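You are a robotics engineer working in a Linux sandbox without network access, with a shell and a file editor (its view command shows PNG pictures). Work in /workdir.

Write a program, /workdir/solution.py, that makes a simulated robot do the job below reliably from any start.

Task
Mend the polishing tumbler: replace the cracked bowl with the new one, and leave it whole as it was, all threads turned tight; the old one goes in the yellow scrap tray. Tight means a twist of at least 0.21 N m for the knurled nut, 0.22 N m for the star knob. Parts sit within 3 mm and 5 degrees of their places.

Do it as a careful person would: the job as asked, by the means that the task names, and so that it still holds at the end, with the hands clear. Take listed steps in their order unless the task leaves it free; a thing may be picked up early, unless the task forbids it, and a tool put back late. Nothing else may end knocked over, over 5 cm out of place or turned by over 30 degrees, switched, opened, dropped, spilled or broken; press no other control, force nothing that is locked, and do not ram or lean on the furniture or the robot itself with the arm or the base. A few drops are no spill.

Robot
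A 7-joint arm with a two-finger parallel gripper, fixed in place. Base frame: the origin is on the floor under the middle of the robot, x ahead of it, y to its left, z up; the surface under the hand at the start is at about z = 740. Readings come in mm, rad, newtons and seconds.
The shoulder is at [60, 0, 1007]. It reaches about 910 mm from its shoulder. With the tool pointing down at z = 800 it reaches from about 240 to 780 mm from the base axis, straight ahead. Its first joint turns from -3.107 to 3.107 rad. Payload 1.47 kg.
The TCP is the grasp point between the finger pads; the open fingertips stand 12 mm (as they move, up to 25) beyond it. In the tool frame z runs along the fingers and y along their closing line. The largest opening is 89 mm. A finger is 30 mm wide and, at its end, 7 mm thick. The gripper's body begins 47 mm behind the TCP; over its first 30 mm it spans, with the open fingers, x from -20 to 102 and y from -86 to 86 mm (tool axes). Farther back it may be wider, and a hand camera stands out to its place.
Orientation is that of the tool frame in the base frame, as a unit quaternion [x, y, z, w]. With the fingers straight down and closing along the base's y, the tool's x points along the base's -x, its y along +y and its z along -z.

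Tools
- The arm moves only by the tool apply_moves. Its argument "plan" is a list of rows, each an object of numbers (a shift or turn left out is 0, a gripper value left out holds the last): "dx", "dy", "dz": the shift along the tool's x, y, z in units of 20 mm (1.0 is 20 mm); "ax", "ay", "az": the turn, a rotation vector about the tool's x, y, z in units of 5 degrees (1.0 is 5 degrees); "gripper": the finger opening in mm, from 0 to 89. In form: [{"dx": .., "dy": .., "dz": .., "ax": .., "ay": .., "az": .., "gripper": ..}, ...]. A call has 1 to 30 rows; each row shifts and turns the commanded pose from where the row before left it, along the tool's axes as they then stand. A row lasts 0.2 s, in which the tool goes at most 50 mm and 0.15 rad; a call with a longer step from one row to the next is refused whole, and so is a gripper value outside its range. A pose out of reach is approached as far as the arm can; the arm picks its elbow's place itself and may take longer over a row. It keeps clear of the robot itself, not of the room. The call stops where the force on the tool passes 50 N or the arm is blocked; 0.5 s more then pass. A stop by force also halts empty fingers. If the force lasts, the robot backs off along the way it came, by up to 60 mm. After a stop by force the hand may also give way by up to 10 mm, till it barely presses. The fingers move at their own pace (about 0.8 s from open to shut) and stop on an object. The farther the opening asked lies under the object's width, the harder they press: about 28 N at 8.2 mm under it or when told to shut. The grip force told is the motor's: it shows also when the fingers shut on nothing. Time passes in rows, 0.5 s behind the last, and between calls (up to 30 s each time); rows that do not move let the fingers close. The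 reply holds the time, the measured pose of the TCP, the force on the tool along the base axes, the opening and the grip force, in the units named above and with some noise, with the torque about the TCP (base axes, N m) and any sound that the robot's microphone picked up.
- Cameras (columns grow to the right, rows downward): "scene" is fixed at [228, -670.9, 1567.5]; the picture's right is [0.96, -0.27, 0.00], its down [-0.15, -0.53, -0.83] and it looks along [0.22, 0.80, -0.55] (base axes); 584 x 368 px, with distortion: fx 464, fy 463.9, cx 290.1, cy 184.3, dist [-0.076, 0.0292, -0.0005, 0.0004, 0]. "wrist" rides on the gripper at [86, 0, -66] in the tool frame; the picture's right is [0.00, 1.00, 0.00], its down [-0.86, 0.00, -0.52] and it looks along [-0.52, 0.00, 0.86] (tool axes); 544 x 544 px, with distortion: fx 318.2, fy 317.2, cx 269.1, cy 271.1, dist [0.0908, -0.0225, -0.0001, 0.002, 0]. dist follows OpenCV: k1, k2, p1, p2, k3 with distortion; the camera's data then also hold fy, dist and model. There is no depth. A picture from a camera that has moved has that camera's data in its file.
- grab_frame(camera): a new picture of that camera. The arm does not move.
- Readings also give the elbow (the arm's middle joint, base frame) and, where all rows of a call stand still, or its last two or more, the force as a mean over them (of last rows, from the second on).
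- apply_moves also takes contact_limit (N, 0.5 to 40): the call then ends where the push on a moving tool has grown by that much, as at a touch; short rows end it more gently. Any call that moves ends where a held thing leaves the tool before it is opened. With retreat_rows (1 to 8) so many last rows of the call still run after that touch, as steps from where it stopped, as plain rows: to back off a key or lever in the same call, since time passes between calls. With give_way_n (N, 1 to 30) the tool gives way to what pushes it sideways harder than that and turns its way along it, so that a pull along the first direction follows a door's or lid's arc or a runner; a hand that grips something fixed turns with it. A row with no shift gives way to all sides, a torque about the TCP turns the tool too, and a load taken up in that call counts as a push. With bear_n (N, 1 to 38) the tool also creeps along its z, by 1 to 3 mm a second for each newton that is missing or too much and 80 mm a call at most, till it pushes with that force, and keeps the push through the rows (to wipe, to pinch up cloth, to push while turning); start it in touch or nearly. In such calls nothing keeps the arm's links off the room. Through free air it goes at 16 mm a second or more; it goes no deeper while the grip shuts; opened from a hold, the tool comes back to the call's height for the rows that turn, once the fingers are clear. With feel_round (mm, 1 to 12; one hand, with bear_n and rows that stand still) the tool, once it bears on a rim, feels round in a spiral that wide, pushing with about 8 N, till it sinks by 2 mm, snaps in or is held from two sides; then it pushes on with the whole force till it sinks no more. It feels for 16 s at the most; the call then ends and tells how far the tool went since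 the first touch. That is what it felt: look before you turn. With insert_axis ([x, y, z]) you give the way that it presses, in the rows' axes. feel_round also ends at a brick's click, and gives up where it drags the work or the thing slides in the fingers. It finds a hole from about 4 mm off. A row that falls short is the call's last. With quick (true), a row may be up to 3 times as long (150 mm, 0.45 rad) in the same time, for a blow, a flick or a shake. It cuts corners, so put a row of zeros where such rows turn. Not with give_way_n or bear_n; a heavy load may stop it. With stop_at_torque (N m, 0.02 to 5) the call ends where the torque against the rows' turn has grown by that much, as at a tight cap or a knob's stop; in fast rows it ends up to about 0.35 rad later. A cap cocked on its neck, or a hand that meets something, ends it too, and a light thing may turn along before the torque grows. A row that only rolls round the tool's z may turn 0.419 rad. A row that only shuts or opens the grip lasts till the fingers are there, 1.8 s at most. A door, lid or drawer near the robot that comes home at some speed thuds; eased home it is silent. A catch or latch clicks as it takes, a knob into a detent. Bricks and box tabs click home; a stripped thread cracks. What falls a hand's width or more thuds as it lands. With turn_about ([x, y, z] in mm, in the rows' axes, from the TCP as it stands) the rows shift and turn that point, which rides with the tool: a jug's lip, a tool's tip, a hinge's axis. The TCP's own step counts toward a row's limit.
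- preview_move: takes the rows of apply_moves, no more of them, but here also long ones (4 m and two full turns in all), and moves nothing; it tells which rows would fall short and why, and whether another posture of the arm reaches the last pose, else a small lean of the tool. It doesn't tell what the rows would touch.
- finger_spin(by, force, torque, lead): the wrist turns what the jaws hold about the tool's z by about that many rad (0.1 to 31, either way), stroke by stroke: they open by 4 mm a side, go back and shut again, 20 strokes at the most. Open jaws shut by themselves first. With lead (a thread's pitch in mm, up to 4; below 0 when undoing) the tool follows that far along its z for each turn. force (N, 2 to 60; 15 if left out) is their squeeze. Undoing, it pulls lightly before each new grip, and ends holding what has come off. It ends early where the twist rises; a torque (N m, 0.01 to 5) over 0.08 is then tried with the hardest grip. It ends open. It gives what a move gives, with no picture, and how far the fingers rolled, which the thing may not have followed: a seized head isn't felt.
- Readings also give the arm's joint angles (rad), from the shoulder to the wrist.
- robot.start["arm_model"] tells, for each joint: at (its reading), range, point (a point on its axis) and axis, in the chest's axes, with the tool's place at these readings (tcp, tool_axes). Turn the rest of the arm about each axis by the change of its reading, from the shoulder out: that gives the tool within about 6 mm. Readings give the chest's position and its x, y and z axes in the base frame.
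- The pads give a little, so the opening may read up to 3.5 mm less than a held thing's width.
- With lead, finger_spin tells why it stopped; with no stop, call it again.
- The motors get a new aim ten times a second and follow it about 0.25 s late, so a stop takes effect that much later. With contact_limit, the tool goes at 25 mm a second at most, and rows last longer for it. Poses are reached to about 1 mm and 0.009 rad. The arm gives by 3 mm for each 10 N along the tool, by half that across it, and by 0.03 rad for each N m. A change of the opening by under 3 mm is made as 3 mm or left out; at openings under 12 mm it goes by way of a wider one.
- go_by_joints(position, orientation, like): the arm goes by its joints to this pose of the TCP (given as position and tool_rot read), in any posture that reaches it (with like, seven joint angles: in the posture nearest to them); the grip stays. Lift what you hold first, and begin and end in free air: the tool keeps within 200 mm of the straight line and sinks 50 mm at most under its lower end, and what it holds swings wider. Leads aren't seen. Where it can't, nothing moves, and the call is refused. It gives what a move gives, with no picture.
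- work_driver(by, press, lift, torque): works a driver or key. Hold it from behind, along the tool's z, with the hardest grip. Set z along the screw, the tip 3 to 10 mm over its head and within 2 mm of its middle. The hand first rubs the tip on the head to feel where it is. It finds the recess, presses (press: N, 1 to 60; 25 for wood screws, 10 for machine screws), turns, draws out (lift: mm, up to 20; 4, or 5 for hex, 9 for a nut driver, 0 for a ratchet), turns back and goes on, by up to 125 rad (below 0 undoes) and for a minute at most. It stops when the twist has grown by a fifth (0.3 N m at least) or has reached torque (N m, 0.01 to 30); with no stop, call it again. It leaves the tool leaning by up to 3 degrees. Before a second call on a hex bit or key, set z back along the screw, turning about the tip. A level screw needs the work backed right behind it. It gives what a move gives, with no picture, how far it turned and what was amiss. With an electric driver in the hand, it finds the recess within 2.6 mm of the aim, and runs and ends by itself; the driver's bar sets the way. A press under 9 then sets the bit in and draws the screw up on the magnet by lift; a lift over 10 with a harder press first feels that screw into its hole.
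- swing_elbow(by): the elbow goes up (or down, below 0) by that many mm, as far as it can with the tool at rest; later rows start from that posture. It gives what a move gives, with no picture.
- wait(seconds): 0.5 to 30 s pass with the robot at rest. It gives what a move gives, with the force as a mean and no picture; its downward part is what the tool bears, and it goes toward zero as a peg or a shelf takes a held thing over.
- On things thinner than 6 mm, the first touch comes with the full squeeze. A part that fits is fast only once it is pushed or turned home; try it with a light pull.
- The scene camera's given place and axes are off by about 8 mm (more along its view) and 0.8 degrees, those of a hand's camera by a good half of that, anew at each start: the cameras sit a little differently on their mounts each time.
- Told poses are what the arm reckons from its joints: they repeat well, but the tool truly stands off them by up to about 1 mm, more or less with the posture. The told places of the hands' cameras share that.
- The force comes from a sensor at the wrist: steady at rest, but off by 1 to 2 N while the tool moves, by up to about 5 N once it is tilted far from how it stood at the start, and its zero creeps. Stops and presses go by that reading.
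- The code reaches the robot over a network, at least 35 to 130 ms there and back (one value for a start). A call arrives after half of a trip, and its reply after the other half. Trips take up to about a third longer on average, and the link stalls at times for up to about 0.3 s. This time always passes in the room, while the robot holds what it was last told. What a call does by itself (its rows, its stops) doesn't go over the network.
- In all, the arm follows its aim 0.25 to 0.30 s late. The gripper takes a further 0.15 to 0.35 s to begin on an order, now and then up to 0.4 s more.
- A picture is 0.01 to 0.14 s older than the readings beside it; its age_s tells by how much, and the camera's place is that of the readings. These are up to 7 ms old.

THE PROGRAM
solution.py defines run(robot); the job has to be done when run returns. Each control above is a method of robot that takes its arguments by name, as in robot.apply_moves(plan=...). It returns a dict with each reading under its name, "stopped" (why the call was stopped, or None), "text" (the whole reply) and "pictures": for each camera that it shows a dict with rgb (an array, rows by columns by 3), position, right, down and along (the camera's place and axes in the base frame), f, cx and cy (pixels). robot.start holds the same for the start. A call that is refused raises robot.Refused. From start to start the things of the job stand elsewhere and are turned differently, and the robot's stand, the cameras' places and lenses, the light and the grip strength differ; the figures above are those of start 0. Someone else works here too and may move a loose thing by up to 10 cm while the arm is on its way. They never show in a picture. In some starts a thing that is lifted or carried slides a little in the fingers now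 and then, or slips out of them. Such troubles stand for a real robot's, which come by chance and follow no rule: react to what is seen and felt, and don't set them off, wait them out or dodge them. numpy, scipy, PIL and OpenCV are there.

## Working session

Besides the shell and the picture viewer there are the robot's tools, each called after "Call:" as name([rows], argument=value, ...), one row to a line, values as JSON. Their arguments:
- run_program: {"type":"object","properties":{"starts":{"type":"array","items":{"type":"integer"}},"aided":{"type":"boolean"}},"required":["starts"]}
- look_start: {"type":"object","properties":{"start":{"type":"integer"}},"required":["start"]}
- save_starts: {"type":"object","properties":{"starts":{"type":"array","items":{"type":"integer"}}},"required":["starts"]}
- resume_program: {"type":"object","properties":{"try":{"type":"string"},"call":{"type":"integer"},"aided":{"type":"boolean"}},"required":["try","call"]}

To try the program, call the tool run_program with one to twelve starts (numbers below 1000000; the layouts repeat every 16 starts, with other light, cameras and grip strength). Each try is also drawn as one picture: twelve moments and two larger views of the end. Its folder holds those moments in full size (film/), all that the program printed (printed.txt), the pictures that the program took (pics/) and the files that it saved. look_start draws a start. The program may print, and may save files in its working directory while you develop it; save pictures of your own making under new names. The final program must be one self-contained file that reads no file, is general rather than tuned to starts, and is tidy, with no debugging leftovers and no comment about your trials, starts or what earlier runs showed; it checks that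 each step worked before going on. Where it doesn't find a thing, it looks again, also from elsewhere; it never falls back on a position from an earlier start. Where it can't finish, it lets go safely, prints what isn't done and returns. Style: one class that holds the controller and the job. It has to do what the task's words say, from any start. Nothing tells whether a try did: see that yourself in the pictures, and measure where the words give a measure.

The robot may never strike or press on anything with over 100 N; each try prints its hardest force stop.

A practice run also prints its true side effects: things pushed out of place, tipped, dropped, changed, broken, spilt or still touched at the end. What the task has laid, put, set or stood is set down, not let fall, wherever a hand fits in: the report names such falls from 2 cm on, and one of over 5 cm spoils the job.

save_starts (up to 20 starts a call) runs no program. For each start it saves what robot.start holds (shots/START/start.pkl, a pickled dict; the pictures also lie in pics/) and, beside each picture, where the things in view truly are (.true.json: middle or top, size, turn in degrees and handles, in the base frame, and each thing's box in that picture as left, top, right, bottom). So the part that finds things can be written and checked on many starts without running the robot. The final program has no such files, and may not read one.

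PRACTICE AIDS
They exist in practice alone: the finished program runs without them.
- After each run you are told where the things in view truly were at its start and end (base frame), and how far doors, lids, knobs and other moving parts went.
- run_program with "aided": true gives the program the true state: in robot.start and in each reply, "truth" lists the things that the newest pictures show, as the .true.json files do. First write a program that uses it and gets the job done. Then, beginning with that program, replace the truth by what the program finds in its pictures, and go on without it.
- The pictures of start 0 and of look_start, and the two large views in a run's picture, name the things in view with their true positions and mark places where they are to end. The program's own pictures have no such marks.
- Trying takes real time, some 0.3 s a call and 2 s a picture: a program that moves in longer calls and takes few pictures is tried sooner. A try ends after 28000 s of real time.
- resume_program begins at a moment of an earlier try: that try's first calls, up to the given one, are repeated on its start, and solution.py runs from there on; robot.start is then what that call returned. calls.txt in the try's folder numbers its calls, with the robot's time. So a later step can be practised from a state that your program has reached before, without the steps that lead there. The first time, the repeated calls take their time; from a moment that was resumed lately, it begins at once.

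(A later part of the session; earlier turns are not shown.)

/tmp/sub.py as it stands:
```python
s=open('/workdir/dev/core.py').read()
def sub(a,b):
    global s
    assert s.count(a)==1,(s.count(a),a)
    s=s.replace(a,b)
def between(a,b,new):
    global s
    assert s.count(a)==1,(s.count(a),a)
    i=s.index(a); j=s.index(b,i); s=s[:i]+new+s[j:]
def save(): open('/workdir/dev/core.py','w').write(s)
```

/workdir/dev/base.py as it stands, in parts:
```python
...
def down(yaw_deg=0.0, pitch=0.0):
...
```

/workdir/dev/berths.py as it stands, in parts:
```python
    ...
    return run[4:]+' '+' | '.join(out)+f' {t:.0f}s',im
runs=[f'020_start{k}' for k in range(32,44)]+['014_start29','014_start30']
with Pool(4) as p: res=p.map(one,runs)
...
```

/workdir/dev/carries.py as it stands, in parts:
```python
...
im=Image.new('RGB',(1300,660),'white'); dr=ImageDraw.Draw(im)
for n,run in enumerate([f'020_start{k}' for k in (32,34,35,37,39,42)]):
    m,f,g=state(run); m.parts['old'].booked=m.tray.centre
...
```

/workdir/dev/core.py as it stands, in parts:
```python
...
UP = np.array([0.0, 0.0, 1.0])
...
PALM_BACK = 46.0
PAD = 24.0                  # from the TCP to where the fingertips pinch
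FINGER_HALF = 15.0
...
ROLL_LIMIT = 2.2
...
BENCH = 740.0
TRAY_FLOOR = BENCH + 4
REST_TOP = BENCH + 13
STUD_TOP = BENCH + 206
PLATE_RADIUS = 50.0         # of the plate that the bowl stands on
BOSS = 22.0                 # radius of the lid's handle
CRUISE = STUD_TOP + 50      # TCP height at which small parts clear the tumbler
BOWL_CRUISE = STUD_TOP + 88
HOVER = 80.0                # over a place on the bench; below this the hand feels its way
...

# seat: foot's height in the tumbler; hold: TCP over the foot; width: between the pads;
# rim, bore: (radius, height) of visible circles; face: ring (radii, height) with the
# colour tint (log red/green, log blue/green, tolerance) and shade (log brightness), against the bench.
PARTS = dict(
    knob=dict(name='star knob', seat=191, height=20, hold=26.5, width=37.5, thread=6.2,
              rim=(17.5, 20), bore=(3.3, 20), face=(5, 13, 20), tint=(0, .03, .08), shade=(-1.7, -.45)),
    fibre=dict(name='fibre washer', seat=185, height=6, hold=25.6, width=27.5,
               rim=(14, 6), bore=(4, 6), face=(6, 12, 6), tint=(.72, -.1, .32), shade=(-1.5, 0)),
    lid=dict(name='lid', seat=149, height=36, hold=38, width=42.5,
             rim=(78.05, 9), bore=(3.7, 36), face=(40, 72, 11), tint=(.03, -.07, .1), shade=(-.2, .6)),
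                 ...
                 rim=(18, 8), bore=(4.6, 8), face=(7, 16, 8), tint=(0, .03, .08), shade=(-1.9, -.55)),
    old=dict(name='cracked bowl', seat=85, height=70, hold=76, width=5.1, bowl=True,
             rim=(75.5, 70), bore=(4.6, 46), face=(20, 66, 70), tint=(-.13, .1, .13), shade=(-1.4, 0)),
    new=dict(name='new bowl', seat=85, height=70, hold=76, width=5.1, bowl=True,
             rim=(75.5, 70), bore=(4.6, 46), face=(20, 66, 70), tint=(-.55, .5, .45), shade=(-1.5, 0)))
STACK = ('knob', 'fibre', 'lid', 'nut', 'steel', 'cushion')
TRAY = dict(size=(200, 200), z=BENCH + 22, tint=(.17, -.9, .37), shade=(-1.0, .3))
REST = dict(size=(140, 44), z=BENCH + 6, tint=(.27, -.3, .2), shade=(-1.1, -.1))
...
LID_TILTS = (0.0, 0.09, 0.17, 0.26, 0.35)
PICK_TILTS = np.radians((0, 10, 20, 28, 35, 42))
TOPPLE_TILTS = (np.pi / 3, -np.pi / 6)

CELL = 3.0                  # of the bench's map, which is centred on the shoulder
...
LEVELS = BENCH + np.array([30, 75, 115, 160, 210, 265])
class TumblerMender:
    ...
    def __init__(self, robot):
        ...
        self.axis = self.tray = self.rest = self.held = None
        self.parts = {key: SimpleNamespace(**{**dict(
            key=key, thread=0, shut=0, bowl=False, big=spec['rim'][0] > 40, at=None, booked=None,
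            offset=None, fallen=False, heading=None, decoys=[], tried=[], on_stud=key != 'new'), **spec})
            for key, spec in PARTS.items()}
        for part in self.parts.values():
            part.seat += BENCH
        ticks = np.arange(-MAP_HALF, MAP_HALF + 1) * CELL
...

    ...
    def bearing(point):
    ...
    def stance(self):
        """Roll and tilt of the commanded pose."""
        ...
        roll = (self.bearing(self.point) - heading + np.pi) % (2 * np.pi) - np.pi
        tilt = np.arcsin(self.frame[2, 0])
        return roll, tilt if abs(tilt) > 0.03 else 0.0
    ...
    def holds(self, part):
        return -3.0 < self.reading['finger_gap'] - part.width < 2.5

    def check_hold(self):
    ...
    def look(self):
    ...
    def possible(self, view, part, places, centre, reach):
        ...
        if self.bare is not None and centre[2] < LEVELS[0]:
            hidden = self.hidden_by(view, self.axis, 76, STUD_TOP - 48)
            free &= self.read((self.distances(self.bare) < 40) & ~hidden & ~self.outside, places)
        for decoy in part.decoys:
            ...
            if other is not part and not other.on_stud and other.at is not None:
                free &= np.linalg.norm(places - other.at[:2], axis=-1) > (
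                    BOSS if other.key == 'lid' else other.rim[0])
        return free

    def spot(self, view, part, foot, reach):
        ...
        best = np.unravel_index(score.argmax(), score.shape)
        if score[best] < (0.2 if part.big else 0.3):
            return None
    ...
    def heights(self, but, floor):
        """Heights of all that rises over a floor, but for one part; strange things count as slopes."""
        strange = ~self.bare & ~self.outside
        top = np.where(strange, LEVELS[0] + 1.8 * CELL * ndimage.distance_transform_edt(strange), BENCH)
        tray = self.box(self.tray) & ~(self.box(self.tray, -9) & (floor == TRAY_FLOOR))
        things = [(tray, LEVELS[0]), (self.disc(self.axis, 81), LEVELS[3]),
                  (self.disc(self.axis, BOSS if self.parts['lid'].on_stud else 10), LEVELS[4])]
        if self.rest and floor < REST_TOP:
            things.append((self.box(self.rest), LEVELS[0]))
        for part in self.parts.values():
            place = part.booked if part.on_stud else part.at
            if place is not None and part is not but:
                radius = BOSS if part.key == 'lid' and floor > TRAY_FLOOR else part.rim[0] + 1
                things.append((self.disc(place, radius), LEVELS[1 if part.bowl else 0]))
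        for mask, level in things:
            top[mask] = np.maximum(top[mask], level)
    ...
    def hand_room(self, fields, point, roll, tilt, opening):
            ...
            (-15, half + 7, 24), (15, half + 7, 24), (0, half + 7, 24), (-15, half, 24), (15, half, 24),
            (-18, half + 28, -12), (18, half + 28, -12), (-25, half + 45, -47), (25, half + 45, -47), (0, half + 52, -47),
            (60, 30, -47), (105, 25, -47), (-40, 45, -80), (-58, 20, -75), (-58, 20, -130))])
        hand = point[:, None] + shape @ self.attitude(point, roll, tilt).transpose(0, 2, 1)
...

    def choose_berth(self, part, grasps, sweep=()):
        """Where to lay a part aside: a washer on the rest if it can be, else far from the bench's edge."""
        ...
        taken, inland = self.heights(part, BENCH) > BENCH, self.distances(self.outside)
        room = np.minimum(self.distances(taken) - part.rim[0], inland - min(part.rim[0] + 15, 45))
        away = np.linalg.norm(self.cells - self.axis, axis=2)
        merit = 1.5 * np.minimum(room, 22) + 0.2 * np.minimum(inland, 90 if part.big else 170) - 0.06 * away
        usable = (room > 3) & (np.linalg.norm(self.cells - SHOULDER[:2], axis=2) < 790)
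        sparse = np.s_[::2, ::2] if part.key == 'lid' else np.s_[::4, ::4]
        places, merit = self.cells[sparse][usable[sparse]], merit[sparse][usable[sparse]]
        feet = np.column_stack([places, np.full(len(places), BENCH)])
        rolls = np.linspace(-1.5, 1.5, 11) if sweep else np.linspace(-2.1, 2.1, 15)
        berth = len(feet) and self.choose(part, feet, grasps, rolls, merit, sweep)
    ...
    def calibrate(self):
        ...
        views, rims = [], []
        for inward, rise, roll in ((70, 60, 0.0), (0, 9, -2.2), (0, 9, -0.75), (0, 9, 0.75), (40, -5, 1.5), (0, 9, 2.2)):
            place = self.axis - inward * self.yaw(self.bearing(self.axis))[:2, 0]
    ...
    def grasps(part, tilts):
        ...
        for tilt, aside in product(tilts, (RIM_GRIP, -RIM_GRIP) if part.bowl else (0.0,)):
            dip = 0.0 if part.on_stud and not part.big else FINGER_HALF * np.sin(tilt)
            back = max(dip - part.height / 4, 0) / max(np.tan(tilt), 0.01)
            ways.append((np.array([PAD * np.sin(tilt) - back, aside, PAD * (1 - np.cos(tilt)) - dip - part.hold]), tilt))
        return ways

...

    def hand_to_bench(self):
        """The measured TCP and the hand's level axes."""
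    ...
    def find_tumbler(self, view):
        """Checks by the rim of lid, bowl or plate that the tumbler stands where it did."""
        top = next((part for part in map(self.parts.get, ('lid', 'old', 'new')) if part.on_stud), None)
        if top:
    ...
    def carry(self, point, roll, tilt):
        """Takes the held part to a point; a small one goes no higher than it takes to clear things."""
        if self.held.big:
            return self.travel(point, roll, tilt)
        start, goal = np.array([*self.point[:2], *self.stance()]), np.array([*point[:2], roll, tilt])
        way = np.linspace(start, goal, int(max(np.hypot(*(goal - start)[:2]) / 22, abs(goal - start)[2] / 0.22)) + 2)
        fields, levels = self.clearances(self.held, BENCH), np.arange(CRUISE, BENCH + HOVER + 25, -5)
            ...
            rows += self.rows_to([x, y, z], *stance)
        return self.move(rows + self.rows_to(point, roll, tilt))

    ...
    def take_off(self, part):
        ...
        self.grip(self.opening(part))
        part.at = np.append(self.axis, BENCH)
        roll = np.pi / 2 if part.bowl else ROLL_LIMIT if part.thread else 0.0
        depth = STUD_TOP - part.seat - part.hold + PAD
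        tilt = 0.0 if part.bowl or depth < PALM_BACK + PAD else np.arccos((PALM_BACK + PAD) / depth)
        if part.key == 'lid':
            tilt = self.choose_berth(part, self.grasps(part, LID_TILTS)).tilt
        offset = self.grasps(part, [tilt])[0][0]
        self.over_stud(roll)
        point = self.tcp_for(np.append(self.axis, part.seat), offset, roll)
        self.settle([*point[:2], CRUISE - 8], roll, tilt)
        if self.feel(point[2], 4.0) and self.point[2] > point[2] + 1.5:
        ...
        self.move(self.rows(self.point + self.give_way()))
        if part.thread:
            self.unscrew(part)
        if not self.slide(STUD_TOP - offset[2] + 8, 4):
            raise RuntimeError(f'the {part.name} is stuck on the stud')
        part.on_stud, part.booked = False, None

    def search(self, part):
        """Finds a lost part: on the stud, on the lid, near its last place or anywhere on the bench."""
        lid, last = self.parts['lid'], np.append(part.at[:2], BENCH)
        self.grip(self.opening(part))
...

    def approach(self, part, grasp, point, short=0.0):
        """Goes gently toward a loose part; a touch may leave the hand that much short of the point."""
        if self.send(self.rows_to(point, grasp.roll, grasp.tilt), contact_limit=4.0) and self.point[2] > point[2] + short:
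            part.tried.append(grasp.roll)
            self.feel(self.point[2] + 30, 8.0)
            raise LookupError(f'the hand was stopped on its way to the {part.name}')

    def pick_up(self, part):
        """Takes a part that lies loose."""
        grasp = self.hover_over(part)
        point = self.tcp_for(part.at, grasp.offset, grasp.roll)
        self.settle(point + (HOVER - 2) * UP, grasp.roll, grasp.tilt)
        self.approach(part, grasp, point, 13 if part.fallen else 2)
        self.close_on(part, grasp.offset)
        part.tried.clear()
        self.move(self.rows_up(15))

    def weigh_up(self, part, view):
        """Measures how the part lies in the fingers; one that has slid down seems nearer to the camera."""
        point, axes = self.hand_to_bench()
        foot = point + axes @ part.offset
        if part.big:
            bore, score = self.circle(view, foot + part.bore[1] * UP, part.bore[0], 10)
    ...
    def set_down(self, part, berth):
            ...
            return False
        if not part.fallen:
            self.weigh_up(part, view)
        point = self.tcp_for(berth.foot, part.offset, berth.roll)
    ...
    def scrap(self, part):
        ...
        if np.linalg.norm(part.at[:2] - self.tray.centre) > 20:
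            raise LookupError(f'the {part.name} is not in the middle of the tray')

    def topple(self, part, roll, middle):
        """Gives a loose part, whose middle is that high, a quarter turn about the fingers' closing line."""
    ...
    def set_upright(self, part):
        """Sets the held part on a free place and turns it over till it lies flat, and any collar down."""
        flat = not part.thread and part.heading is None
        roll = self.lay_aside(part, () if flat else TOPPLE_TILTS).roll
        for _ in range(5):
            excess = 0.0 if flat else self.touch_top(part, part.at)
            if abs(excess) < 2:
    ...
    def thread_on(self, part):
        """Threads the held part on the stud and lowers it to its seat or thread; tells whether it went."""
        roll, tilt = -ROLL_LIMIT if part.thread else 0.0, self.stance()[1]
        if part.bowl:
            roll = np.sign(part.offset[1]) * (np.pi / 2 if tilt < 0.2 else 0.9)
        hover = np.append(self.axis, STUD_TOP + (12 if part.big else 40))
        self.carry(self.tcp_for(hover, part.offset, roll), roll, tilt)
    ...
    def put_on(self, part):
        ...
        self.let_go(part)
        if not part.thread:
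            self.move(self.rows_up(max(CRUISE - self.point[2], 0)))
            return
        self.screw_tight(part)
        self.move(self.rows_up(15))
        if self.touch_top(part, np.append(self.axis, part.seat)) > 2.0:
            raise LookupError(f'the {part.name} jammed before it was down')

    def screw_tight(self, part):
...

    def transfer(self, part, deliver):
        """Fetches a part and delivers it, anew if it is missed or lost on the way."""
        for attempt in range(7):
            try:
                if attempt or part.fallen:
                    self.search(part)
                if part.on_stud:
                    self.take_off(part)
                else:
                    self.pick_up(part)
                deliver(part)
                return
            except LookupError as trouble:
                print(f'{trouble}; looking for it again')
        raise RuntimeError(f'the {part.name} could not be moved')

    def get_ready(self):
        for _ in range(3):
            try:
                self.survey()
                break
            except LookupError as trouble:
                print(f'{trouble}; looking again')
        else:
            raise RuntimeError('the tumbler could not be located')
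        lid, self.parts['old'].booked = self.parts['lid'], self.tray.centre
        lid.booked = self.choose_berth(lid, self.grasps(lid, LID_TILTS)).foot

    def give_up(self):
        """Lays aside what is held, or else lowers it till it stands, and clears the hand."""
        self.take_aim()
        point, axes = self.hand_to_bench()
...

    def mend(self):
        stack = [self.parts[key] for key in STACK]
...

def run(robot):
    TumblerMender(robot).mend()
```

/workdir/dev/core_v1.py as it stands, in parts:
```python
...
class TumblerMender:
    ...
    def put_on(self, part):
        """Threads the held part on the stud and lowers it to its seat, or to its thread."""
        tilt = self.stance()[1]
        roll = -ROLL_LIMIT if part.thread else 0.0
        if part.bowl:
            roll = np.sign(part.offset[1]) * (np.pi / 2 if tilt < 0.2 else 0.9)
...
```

View /tmp/a.png

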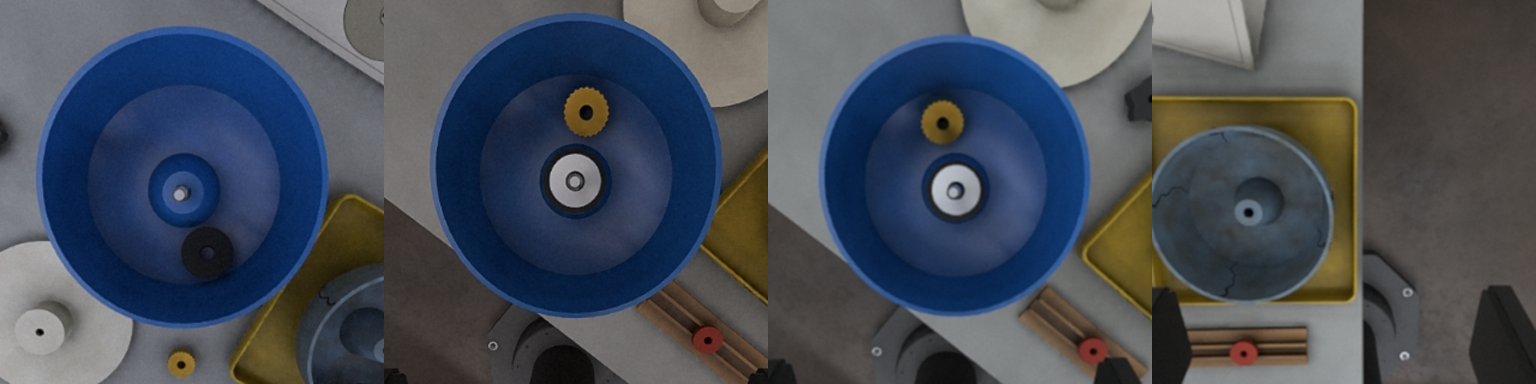

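```bash
cd /workdir; cp dev/core.py dev/core_v4.py; python3 - <<'E'
exec(open('/tmp/sub.py').read())
# ---- specs
sub("lid=dict(name='lid', seat=149, height=36, hold=38, width=42.5,","lid=dict(name='lid', seat=149, height=36, hold=38, width=42.5, floor=11,")
sub("old=dict(name='cracked bowl', seat=85, height=70, hold=76, width=5.1, bowl=True,","old=dict(name='cracked bowl', seat=85, height=70, hold=76, width=5.1, floor=4, bowl=True,")
sub("new=dict(name='new bowl', seat=85, height=70, hold=76, width=5.1, bowl=True,","new=dict(name='new bowl', seat=85, height=70, hold=76, width=5.1, floor=4, bowl=True,")
between("# seat: foot's height","PARTS = dict(","""# The parts from the top down. seat: foot's height in the tumbler; hold: TCP over the foot;
# width: between the pads; floor: height at which a small part comes to lie on or in it;
# rim, bore: (radius, height) of visible circles; face: ring (radii, height) with the colour
# tint (log red/green, log blue/green, tolerance) and shade (log brightness), against the bench.
""")
sub("STACK = ('knob', 'fibre', 'lid', 'nut', 'steel', 'cushion')\n","")
sub("TOPPLE_TILTS = (np.pi / 3, -np.pi / 6)\n","TOPPLE_TILTS = np.radians((60, -30))\nPOUR_TILTS = np.radians((-45, 25, 90))\n")
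between("        self.parts = {key: SimpleNamespace(","        for part in self.parts.values():\n            part.seat","""        self.parts = {key: SimpleNamespace(**{**dict(
            key=key, thread=0, shut=0, bowl=False, big=spec['rim'][0] > 40, on_stud=key != 'new', at=None,
            offset=None, fallen=False, stranded=False, heading=None, contents=None, decoys=[], tried=[]), **spec})
            for key, spec in PARTS.items()}
""")
sub("tilt = np.arcsin(self.frame[2, 0])","tilt = np.arctan2(self.frame[2, 0], -self.frame[2, 2])")
sub("""        return -3.0 < self.reading['finger_gap'] - part.width < 2.5
""","""        \"\"\"Whether the fingers' gap is the part's; a fallen nut or knob may be held any way round.\"\"\"
        least, most = (part.height, part.width + 3) if part.fallen and part.thread else (part.width, part.width)
        return least - 3.0 < self.reading['finger_gap'] < most + 2.5
""")
sub("""                free &= np.linalg.norm(places - other.at[:2], axis=-1) > (
                    BOSS if other.key == 'lid' else other.rim[0])
""","""                within = other.big and centre[2] >= other.at[2] + other.floor
                free &= np.linalg.norm(places - other.at[:2], axis=-1) > (BOSS if within else other.rim[0])
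""")
sub("if score[best] < (0.2 if part.big else 0.3):","if score[best] < (0.2 if part.big else 0.42):")
sub('''"""Heights of all that rises over a floor, but for one part; strange things count as slopes."""''',
'''"""Heights of all that rises over a floor, but for one part; strange things count as slopes.

        Where a part is to be laid, the places kept for lid and bowls count as taken.
        """''')
sub("""            place = part.booked if part.on_stud else part.at
            if place is not None and part is not but:
                radius = BOSS if part.key == 'lid' and floor > TRAY_FLOOR else part.rim[0] + 1
                things.append((self.disc(place, radius), LEVELS[1 if part.bowl else 0]))
""","""            kept = part.big and (self.held or but.on_stud)
            if part is not but and part.at is not None and (kept or not part.on_stud):
                radius = BOSS if part.key == 'lid' and floor > TRAY_FLOOR else part.rim[0] + 1
                things.append((self.disc(part.at, radius), LEVELS[1 if part.bowl else 0]))
""")
sub("def choose_berth(self, part, grasps, sweep=()):","def choose_berth(self, part, grasps, sweep=(), margin=0.0):")
sub("""        room = np.minimum(self.distances(taken) - part.rim[0], inland - min(part.rim[0] + 15, 45))
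""","""        radius = part.rim[0] + margin
        room = np.minimum(self.distances(taken) - radius, inland - min(radius + 15, 45))
""")
sub("sparse = np.s_[::2, ::2] if part.key == 'lid' else np.s_[::4, ::4]","sparse = np.s_[::2, ::2] if part.big else np.s_[::4, ::4]")
sub("rolls = np.linspace(-1.5, 1.5, 11) if sweep else","rolls = np.linspace(-1.5, 1.5, 11) if len(sweep) else")
sub("""            dip = 0.0 if part.on_stud and not part.big else FINGER_HALF * np.sin(tilt)
            back = max(dip - part.height / 4, 0) / max(np.tan(tilt), 0.01)
            ways.append((np.array([PAD * np.sin(tilt) - back, aside, PAD * (1 - np.cos(tilt)) - dip - part.hold]), tilt))
""","""            dip = 0.0 if part.on_stud and not part.big else FINGER_HALF * abs(np.sin(tilt))
            back = 16 * np.sin(tilt) if part.bowl else max(dip - part.height / 4, 0) / max(np.tan(tilt), 0.01)
            drop = PAD * (1 - np.cos(tilt)) - dip - part.hold
            ways.append((np.array([PAD * np.sin(tilt) - back, aside, drop]), tilt))
""")
sub("""    def hand_to_bench(self):""","""    def mounted(self):
        \"\"\"The parts on the stud, from the top down.\"\"\"
        return [part for part in self.parts.values() if part.on_stud]

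    @staticmethod
    def stud_roll(part, offset, tilt):
        \"\"\"The roll for a part without a thread over the stud; a bowl's is such that the hand is on the near side.\"\"\"
        return np.sign(offset[1]) * (np.pi / 2 if tilt < 0.2 else 0.9) if part.bowl else 0.0

    def hand_to_bench(self):""")
sub("top = next((part for part in map(self.parts.get, ('lid', 'old', 'new')) if part.on_stud), None)","top = next((part for part in self.mounted() if part.big), None)")
sub("""        if self.held.big:
            return self.travel(point, roll, tilt)
""","""        if self.held.big:
            self.travel(point, roll, tilt)
            return
""")
sub("        return self.move(rows + self.rows_to(point, roll, tilt))","        self.move(rows + self.rows_to(point, roll, tilt))")
between("        part.at = np.append(self.axis, BENCH)\n        roll = np.pi / 2 if","        self.over_stud(roll)","""        depth = STUD_TOP - part.seat - part.hold + PAD
        tilt = 0.0 if part.bowl or depth < PALM_BACK + PAD else np.arccos((PALM_BACK + PAD) / depth)
        offset = self.grasps(part, [tilt])[0][0]
        if part.key in ('lid', 'new'):
            berth = self.choose_berth(part, self.grasps(part, PICK_TILTS if part.bowl else LID_TILTS))
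            offset, tilt = berth.offset, berth.tilt
        roll = ROLL_LIMIT if part.thread else self.stud_roll(part, offset, tilt)
""")
sub("part.on_stud, part.booked = False, None","part.on_stud = False")
between("    def search(self, part):","    def approach(self","""    def out_of_reach(self, part, why):
        \"\"\"Marks a part as one to fetch when the stud has been stripped; gives the error to raise.\"\"\"
        part.stranded = bool(self.mounted())
        part.tried.clear()
        return LookupError(f'the {part.name} {why}')

    def look_for(self, part, last):
        \"\"\"Roughly where a lost part lies, and the lid or bowl that it lies on or in, if any.\"\"\"
        holders = [] if part.big else [other for other in self.parts.values() if other.big]
        places = [(np.append(self.axis, other.seat + other.floor), 65, other) for other in holders if other.on_stud][:1]
        places += [(last, 150, None)]
        places += [(other.at + other.floor * UP, 65, other) for other in holders if not other.on_stud]
        for centre, reach, holder in places:
            foot = self.spot_best([self.look_down(centre)], part, centre, reach, any_lie=True)
            if foot is not None:
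                return foot, holder
        return self.spot_best(self.look_round(self.axis), part, last, 600, any_lie=True), None

    def search(self, part):
        \"\"\"Finds a lost part, on the stud or elsewhere, and how it lies.\"\"\"
        last = np.append(self.axis if part.on_stud else part.at[:2], BENCH)
        self.grip(self.opening(part))
        view = self.look_down(self.axis)
        self.find_tumbler(view)
        part.on_stud = bool(self.spot(view, part, np.append(self.axis, part.seat), 5))
        if part.on_stud:
            return
        part.at, part.fallen = last, not part.big
        foot, holder = self.look_for(part, last)
        if foot is None:
            raise self.out_of_reach(part, 'cannot be found')
        if holder and holder.bowl:
            if holder.on_stud:
                raise self.out_of_reach(part, 'lies in the bowl')
            part.decoys.append(foot)
            holder.contents = part
            self.transfer(holder, self.empty)
            holder.contents = None
            raise LookupError(f'the {part.name} had to be tipped out of a bowl')
        foot[2] = max([foot[2]] + [z for box, z in ((self.tray, TRAY_FLOOR), (self.rest, REST_TOP))
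                                   if box and self.read(self.box(box), foot)])
        view = self.look_down(foot)
        found = self.spot(view, part, foot, 25)
        patch = None if part.big else self.patch(view, part, foot, 25)
        if patch and (part.thread or not found):
            found = patch
        if not found:
            part.decoys.append(foot)
            raise LookupError(f'what looked like the {part.name} is something else')
        part.at, part.heading = found.foot, getattr(found, 'heading', None)
        self.map_bench([view])

    def choose_grasp(self, part):
        \"\"\"A grasp on a loose part, unlike those that failed; one on its side is taken by its rim if it can be.\"\"\"
        tilts = POUR_TILTS[:1] if part.contents else PICK_TILTS if part.big or part.fallen else (0.0,)
        choices = [np.linspace(-2.1, 2.1, 29)]
        if part.heading is not None:
            choices.insert(0, self.bearing(part.at) - part.heading + np.pi * np.arange(-2, 3))
        for rolls in choices:
            rolls = [roll for roll in rolls
                     if abs(roll) < ROLL_LIMIT and all(abs(roll - other) > 0.4 for other in part.tried)]
            grasp = self.choose(part, part.at, self.grasps(part, tilts), rolls, least=-12)
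            if grasp:
                return grasp
        raise self.out_of_reach(part, 'is out of reach')

    def hover_over(self, part):
        \"\"\"Brings the open hand over a loose part, where it is seen again; gives the grasp.\"\"\"
        self.grip(self.opening(part))
        for _ in range(3):
            grasp = self.choose_grasp(part)
            hover = grasp.point + HOVER * UP
            if grasp.room > 8:
                self.travel(hover, grasp.roll, grasp.tilt)
            else:
                self.travel([*hover[:2], max(hover[2], CRUISE)], grasp.roll, grasp.tilt)
                self.approach(part, grasp, hover)
            if part.heading is not None or part.contents:
                return grasp
            found = self.spot(self.look(), part, part.at, 30)
            if not found and part.fallen and part.at[2] > BENCH:
                return grasp
            if not found:
                break
            moved, part.at = np.linalg.norm(found.foot - part.at), found.foot
            if moved < 6:
                return grasp
        raise LookupError(f'the {part.name} is not where it was')

""")
between("    def approach(self","    def weigh_up","""    def approach(self, part, grasp, point, short=0.0):
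        \"\"\"Goes gently toward a loose part; a touch may leave the hand that much short of the point.\"\"\"
        if not self.send(self.rows_to(point, grasp.roll, grasp.tilt), contact_limit=4.0):
            return
        if self.point[2] > point[2] + short:
            part.tried.append(grasp.roll)
            self.feel(self.point[2] + 30, 8.0)
            raise LookupError(f'the hand was stopped on its way to the {part.name}')
        self.move(self.rows_up(1.5))

    def pick_up(self, part):
        \"\"\"Takes a part that lies loose.\"\"\"
        grasp = self.hover_over(part)
        point = self.tcp_for(part.at, grasp.offset, grasp.roll)
        self.settle(point + (HOVER - 2) * UP, grasp.roll, grasp.tilt)
        self.approach(part, grasp, point, 13 if part.fallen else 2)
        part.tried.append(grasp.roll)
        self.close_on(part, grasp.offset)
        part.tried.clear()
        self.move(self.rows_up(15))

""")
sub("        if not part.fallen:\n            self.weigh_up(part, view)","        if not part.fallen and not part.contents:\n            self.weigh_up(part, view)")
sub("""    def topple(self""","""    def empty(self, bowl):
        \"\"\"Tips the held bowl, low over a free place, so that the part in it slides out, and puts it back.\"\"\"
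        part, (level, leaning, tipped) = bowl.contents, POUR_TILTS
        pour = self.choose_berth(part, [(np.array([PAD + 20, bowl.offset[1], -92]), tipped)],
                                 (leaning, (leaning + tipped) / 2), bowl.rim[0] - part.rim[0])
        high, low = np.append(pour.point[:2], BOWL_CRUISE + 45), pour.point + 34 * UP
        self.travel(high, pour.roll, leaning)
        self.move(self.rows_to(low + 30 * UP, pour.roll, leaning))
        part.at = pour.foot
        self.send(self.rows_to(low, pour.roll, leaning) + self.rows_to(pour.point, pour.roll, tipped) + [{}] * 5,
                  contact_limit=10.0)
        self.move(self.rows_to(low, pour.roll, leaning) + self.rows_to(high, pour.roll, leaning)
                  + self.rows_to(high, pour.roll, level))
        berth = self.choose(bowl, bowl.at, self.present_grasp())
        if bowl.key == 'old':
            self.scrap(bowl)
        elif not (berth and self.set_down(bowl, berth)):
            self.lay_aside(bowl)

    def topple(self""")
sub("""        flat = not part.thread and part.heading is None
        roll = self.lay_aside(part, () if flat else TOPPLE_TILTS).roll
        for _ in range(5):
""","""        flat, by_rim = not part.thread and part.heading is None, self.reading['finger_gap'] > part.width - 5
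        roll = self.lay_aside(part, () if flat else TOPPLE_TILTS).roll
        for _ in range(5 if by_rim else 0):
""")
sub("""        roll, tilt = -ROLL_LIMIT if part.thread else 0.0, self.stance()[1]
        if part.bowl:
            roll = np.sign(part.offset[1]) * (np.pi / 2 if tilt < 0.2 else 0.9)
""","""        tilt = self.stance()[1]
        roll = -ROLL_LIMIT if part.thread else self.stud_roll(part, part.offset, tilt)
""")
between("    def transfer(self","    def get_ready","""    def transfer(self, part, deliver):
        \"\"\"Fetches a part and delivers it, anew if it is missed or lost on the way, unless it is stranded.\"\"\"
        lost, part.stranded = part.fallen or part.stranded, False
        for _ in range(7):
            try:
                if lost:
                    self.search(part)
                if part.on_stud:
                    self.take_off(part)
                else:
                    self.pick_up(part)
                deliver(part)
                return
            except LookupError as trouble:
                print(f'{trouble}; ' + ('stripping the stud to get at it' if part.stranded else 'looking for it again'))
                lost = True
            if part.stranded:
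                return
        raise RuntimeError(f'the {part.name} could not be moved')

    def next_step(self):
        \"\"\"The part to move next and how to deliver it, or None when the job is done.\"\"\"
        old, mounted = self.parts['old'], self.mounted()
        stranded = [part for part in self.parts.values() if part.stranded]
        if stranded or old.on_stud:
            part = (mounted or stranded)[0]
            return part, self.scrap if part is old else self.lay_aside
        loose = [part for part in self.parts.values() if not part.on_stud and part is not old]
        return (loose[-1], self.put_on) if loose else None

""")
sub("""        lid, self.parts['old'].booked = self.parts['lid'], self.tray.centre
        lid.booked = self.choose_berth""","""        lid, self.parts['old'].at = self.parts['lid'], np.append(self.tray.centre, TRAY_FLOOR)
        lid.at = self.choose_berth""")
between("    def mend(self):","def run(robot)","""    def left_to_do(self):
        old = self.parts['old']
        scrapped = not old.on_stud and old is not self.held and np.linalg.norm(old.at[:2] - self.tray.centre) < 20
        return ([] if scrapped else ['scrap the cracked bowl']) + [
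            f'fit the {part.name}' for part in reversed(self.parts.values())
            if part is not old and (old.on_stud or not part.on_stud or part.fallen)]

    def mend(self):
        try:
            self.get_ready()
            for _ in range(60):
                step = self.next_step()
                if not step:
                    break
                self.transfer(*step)
            else:
                raise RuntimeError('parts keep getting lost')
            self.move(self.rows_to(self.point + 60 * UP, *self.stance()))
            print('The tumbler is mended.')
        except (LookupError, RuntimeError, self.robot.Refused) as trouble:
            print(f'Stopped: {trouble}. Not done: ' + ', '.join(self.left_to_do()) + '.')
            self.give_up()


""")
save()
E
python3 -m py_compile dev/core.py; grep -n "booked\|STACK" dev/core.py; awk 'length>120{print FILENAME": "FNR": "length}' dev/core.py; cat dev/x_drop.py | head -40
```

```text
dev/core.py: 566: 122
dev/core.py: 683: 121

def job(m):
    """drops on the flat bench from cruise height"""
    spy=m.robot; names=dict(knob='star knob',fibre='red fibre washer',nut='knurled nut',steel='thick steel washer',cushion='rubber cushion')
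    m.get_ready()
    rng=np.random.default_rng(int(m.axis[0]*10))
    def drop(part):
        b=m.choose_berth(part,m.present_grasp())
        m.travel(np.append(b.point[:2],CRUISE-50),b.roll,b.tilt)
        at=m.pose()[0]; m.held=None
        rows=m.rows_up(50); rows[0]['gripper']=m.opening(part)
        m.send(rows); m.reading=spy.wait(seconds=2.0)
        m.look_down(at)
        t=spy.truth[names[part.key]]
        print(part.key,'moved',np.round(np.array(t['centre'][:2])-b.foot[:2]),'z',t['centre'][2],'tilt',t['tilt'])
        part.at=b.foot; part.fallen=True
    for k in ('knob','fibre','lid','nut','steel','cushion'):
        p=m.parts[k]
        if k!='lid':
            for n in range(1 if p.thread else 2):
                try: m.transfer(p,drop)
                except RuntimeError as e: print('LOST',e); m.give_up(); break
            if p.thread: continue
        try: m.transfer(p,m.lay_aside)
        except RuntimeError as e: print('LOST',e); m.give_up()
```

```bash
cd /workdir; python3 - <<'E'
import json,glob
f=sorted(glob.glob('shots/*/pics/*scene*.true.json'))[0]
d=json.load(open(f))
d=d if isinstance(d,list) else d.get('things',d)
for t in d:
    print({k:v for k,v in t.items() if k in('name','centre','size','foot_top_z')})
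E
grep -n "pic" runs/025_start55/trace.txt | awk -F'#' '{print $2}' | awk '{printf $1" "}' | cut -c1-260; ls runs/025_start55/film
```

```text
{'name': 'tumbler base', 'centre': [509.0, 336.0, 843.0], 'size': [148.0, 148.0, 206.0], 'foot_top_z': [740.0, 946.0]}
{'name': 'new bowl', 'centre': [489.0, 541.0, 775.0], 'size': [151.0, 151.0, 70.0], 'foot_top_z': [740.0, 810.0]}
{'name': 'tumbler lid', 'centre': [509.0, 336.0, 907.0], 'size': [156.0, 156.0, 36.0], 'foot_top_z': [889.0, 925.0]}
{'name': 'red fibre washer', 'centre': [509.0, 336.0, 928.0], 'size': [28.0, 28.0, 6.0], 'foot_top_z': [925.0, 931.0]}
{'name': 'star knob', 'centre': [509.0, 336.0, 941.0], 'size': [38.0, 38.0, 20.0], 'foot_top_z': [931.0, 951.0]}
{'name': 'cracked bowl', 'centre': [509.0, 336.0, 860.0], 'size': [151.0, 151.0, 70.0], 'foot_top_z': [825.0, 895.0]}
{'name': 'yellow scrap tray', 'size': [190.0, 190.0]}
{'name': 'ribbed washer rest', 'centre': [388.0, 110.0, 746.0], 'size': [140.0, 44.0, 13.0], 'foot_top_z': [740.0, 753.0]}
5 7 9 11 13 15 17 19 21 27 45 53 61 69 79 82 90 98 117 125 133 141 149 157 165 173 176 183 193 200 207 210 218 220 222 224 233 236 239 242 250 258 268 271 274 277 284 292 299 307 317 320 323 327 334 342 349 357 367 370 373 376 383 394 401 431 438 448 455 463 4
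00_0s.png
01_36s.png
02_84s.png
03_127s.png
04_184s.png
05_267s.png
06_334s.png
07_459s.png
08_635s.png
09_786s.png
10_920s.png
11_1027s.png
```

```bash
cd /workdir/dev; python3 - <<'E'
import cv2,numpy as np
from replay import *
f=Fake('025_start55')
a=cv2.resize(cv2.imread(f.file[172])[40:400,90:450],None,fx=1.3,fy=1.3); b=cv2.resize(cv2.imread(f.file[175])[40:400,90:450],None,fx=1.3,fy=1.3)
c=cv2.imread('/workdir/start0/pics/000_scene.png'); print(c.shape)
c=cv2.imread('/workdir/runs/025_start55/film/07_459s.png'); print(c.shape)
c=cv2.resize(c,None,fx=a.shape[0]/c.shape[0],fy=a.shape[0]/c.shape[0])
cv2.imwrite('/tmp/a.png',np.hstack([a,b,c[:a.shape[0]]]))
E
```

```text
(368, 584, 3)
(400, 640, 3)
```

View /tmp/a.png

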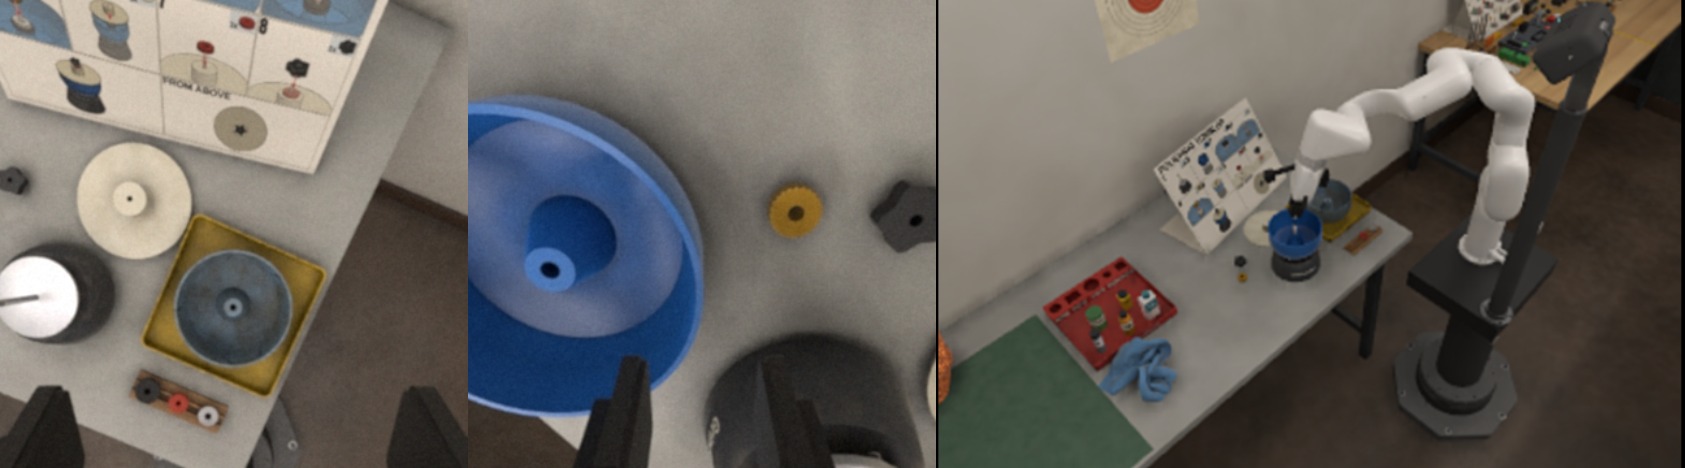

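```bash
cd /workdir; python3 - <<'E'
exec(open('/tmp/sub.py').read())
sub("""            hidden = self.hidden_by(view, self.axis, 76, STUD_TOP - 48)
""","""            hidden = self.hidden_by(view, self.axis, *((76, BENCH + 158) if self.mounted() else (64, BENCH + 55)))
""")
sub("Where a part is to be laid, the places kept for lid and bowls count as taken.","Where a part is to be laid, the places kept for lid and bowls count as taken, and the tumbler as whole.")
sub("""        things = [(tray, LEVELS[0]), (self.disc(self.axis, 81), LEVELS[3]),
                  (self.disc(self.axis, BOSS if self.parts['lid'].on_stud else 10), LEVELS[4])]
""","""        laying = self.held or but.on_stud
        radii = (76, 70, PLATE_RADIUS + 2, 81 if laying or self.mounted() else 0,
                 BOSS if self.parts['lid'].on_stud else 10)
        things = [(tray, LEVELS[0])] + [(self.disc(self.axis, radius), level) for radius, level in zip(radii, LEVELS)]
""")
sub("""            kept = part.big and (self.held or but.on_stud)
            if part is not but and part.at is not None and (kept or not part.on_stud):""","""            if part is not but and part.at is not None and (part.big and laying or not part.on_stud):""")
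between("    def left_to_do(self):","    def mend(self):","")
sub("""            print(f'Stopped: {trouble}. Not done: ' + ', '.join(self.left_to_do()) + '.')
""","""            steps = [('scrap' if part.key == 'old' else 'fit') + ' the ' + part.name
                     for part in reversed(self.parts.values()) if not part.done]
            print(f'Stopped: {trouble}. Not done: ' + (', '.join(steps) or 'clear the hand') + '.')
""")
sub("""on_stud=key != 'new', at=None,
            offset=None, fallen=False, stranded=False, heading=None, contents=None, decoys=[], tried=[]), **spec})
            for key, spec in PARTS.items()}""","""on_stud=key != 'new', done=False,
            at=None, offset=None, fallen=False, stranded=False, heading=None, contents=None, decoys=[], tried=[]),
            **spec}) for key, spec in PARTS.items()}""")
sub("lost, part.stranded = part.fallen or part.stranded, False","lost, part.stranded, part.done = part.fallen or part.stranded, False, False")
sub("""is not in the middle of the tray')
""","""is not in the middle of the tray')
        part.done = True
""")
sub("""        if not part.thread:
            self.move(self.rows_up(max(CRUISE - self.point[2], 0)))
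            return
        self.screw_tight(part)
        self.move(self.rows_up(15))
        if self.touch_top(part, np.append(self.axis, part.seat)) > 2.0:
            raise LookupError(f'the {part.name} jammed before it was down')
""","""        if part.thread:
            self.screw_tight(part)
            self.move(self.rows_up(15))
            if self.touch_top(part, np.append(self.axis, part.seat)) > 2.0:
                raise LookupError(f'the {part.name} jammed before it was down')
        else:
            self.move(self.rows_up(max(CRUISE - self.point[2], 0)))
        part.done = True
""")
sub("""        loose = [part for part in self.parts.values() if not part.on_stud and part is not old]
        return (loose[-1], self.put_on) if loose else None""","""        waiting = [part for part in self.parts.values() if not part.done]
        return (waiting[-1], self.scrap if waiting[-1] is old else self.put_on) if waiting else None""")
sub("""            (-18, half + 28, -12), (18, half + 28, -12), (-25, half + 45, -47), (25, half + 45, -47), (0, half + 52, -47),
            (60, 30, -47), (105, 25, -47), (-40, 45, -80), (-58, 20, -75), (-58, 20, -130))])""","""            (-18, half + 28, -12), (18, half + 28, -12), (-25, half + 45, -47), (25, half + 45, -47),
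            (0, half + 52, -47), (60, 30, -47), (105, 25, -47), (-40, 45, -80), (-58, 20, -75), (-58, 20, -130))])""")
sub("""        for inward, rise, roll in ((70, 60, 0.0), (0, 9, -2.2), (0, 9, -0.75), (0, 9, 0.75), (40, -5, 1.5), (0, 9, 2.2)):""",
"""        for inward, rise, roll in ((70, 60, 0), (0, 9, -2.2), (0, 9, -0.75), (0, 9, 0.75), (40, -5, 1.5), (0, 9, 2.2)):""")
save()
E
cat > dev/pours.py <<'E'
"""offline: is there room for re-laying the new bowl and for pouring, in each layout?"""
from maps import *
import time
from multiprocessing import Pool
def one(run):
    m,f,g=state(run); P=m.parts
    if m.bare is None: return run+' no map',None
    out=[]; marks=[]
    P['old'].at=np.append(m.tray.centre,744); lid=P['lid']; lid.at=m.choose_berth(lid,m.grasps(lid,g['LID_TILTS'])).foot
    for k in ('knob','fibre','lid','nut','steel','cushion'):
        p=P[k]; gr=m.grasps(p,g['LID_TILTS'] if k=='lid' else [0.26 if k=='cushion' else 0.0]); b=m.choose_berth(p,gr); p.at=b.foot; p.on_stud=False; marks.append((k[0],b.foot))
    P['old'].on_stud=False
    new=P['new']; nut=P['nut']; nut.at=None; nut.fallen=True
    new.on_stud=True; t=time.process_time()
    try:
        b=m.choose_berth(new,m.grasps(new,g['PICK_TILTS'])); out.append(f'relay t{b.tilt:.2f} moved {np.linalg.norm(b.foot-new.at):.0f} {time.process_time()-t:.0f}s'); new.at=b.foot; marks.append(('N',b.foot))
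    except RuntimeError as e: out.append('NO RELAY')
    new.on_stud=False
    for bowl in (P['old'],new):
        bowl.contents=nut
        try: gr=m.choose_grasp(bowl)
        except LookupError: out.append('NO GRASP'); continue
        m.held=bowl; level,leaning,tipped=g['POUR_TILTS']
        back=m.choose(bowl,bowl.at,[(gr.offset,gr.tilt)])
        try:
            b=m.choose_berth(nut,[(np.array([g['PAD']+20,gr.offset[1],-92]),tipped)],(leaning,(leaning+tipped)/2),bowl.rim[0]-nut.rim[0])
            out.append(f'{bowl.key} roll{gr.roll:.1f} room{gr.room:.0f} back{back and round(back.roll,1)} pour r{b.roll:.1f} room{b.room:.0f} e{m.read(m.distances(m.outside),b.foot):.0f} d{np.linalg.norm(b.foot[:2]-[60,0]):.0f}'); marks.append(('P',b.foot))
        except RuntimeError: out.append(f'{bowl.key} NO POUR')
        m.held=None
    top=m.heights(nut,740.)
    im=np.zeros(top.shape+(3,),np.uint8); im[m.bare]=(200,200,200); im[m.outside]=(90,40,40); im[~m.bare&~m.outside]=(40,40,120); im[m.bare&(top>740)]=(0,160,0)
    im=np.ascontiguousarray(im[330+60:330+260,330-30:330+310][::-1,::-1])
    for k,p in marks: cv2.putText(im,k,(int(310-p[1]/3)-4,int(260-(p[0]-60)/3)+4),0,.45,(0,0,255 if k=='P' else 0),1)
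    return run[4:]+' '+' | '.join(out),im
runs=[f'020_start{k}' for k in range(32,44)]+['025_start60','014_start29','014_start30','025_start63']
with Pool(4) as p: res=p.map(one,runs)
for r in res: print(r[0])
ims=[r[1] for r in res if r[1] is not None]; ims+=[ims[0]*0]*(-len(ims)%4)
cv2.imwrite('/tmp/a.png',np.vstack([np.hstack(ims[i:i+4]) for i in range(0,len(ims),4)]))
E
cd dev; time python3 pours.py
```

```text
start32 relay t0.00 moved 107 1s | old NO POUR | new NO POUR
start33 relay t0.00 moved 19 1s | old roll-1.1 room22 back-1.2 pour r0.0 room54 e63 d786 | new roll1.2 room24 back1.2 pour r1.2 room34 e63 d786
start34 relay t0.00 moved 61 1s | old NO POUR | new NO POUR
start35 relay t0.00 moved 16 1s | old roll0.0 room24 back0.0 pour r-0.6 room10 e377 d789 | new roll-0.9 room25 back-0.9 pour r-0.9 room4 e316 d774
start36 relay t0.00 moved 76 1s | old roll-0.6 room23 back1.0 pour r-1.5 room10 e114 d718 | new roll-0.9 room91 back-0.9 pour r-1.5 room10 e114 d718
start37 relay t0.00 moved 83 1s | old NO POUR | new NO POUR
start38 relay t0.00 moved 130 1s | old roll0.0 room24 back0.0 pour r0.0 room22 e66 d686 | new roll1.2 room22 back1.2 pour r0.0 room22 e66 d686
start39 relay t0.00 moved 50 1s | old NO POUR | new NO POUR
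start40 relay t0.00 moved 102 2s | old roll-0.2 room24 back-0.2 pour r1.2 room21 e111 d754 | new roll-0.8 room84 back-0.8 pour r0.0 room22 e111 d744
start41 relay t0.00 moved 12 1s | old roll0.0 room24 back0.0 pour r0.0 room118 e75 d787 | new roll-1.5 room22 back-1.5 pour r0.0 room38 e75 d787
start42 relay t0.00 moved 123 1s | old NO POUR | new NO POUR
start43 relay t0.00 moved 160 1s | old roll0.3 room24 back0.3 pour r0.0 room23 e72 d703 | new roll-1.8 room27 back-1.8 pour r-0.9 room27 e72 d703
start60 relay t0.00 moved 25 1s | old roll0.0 room26 back0.0 pour r0.9 room30 e54 d683 | new roll-1.4 room32 back-1.4 pour r0.0 room64 e54 d683
start29 relay t0.00 moved 156 1s | old roll0.0 room27 back0.0 pour r-0.9 room4 e243 d741 | new NO POUR
start30 relay t0.00 moved 39 1s | old roll0.0 room26 back0.0 pour r1.2 room34 e75 d786 | new roll-1.7 room9 back-1.5 pour r0.3 room41 e75 d786
start63 relay t0.00 moved 87 1s | old roll0.0 room20 back0.0 pour r-0.6 room3 e358 d784 | new roll-1.1 room52 back-1.0 pour r-1.2 room4 e321 d781
real	1m1.116s
user	1m36.130s
sys	0m13.585s
```

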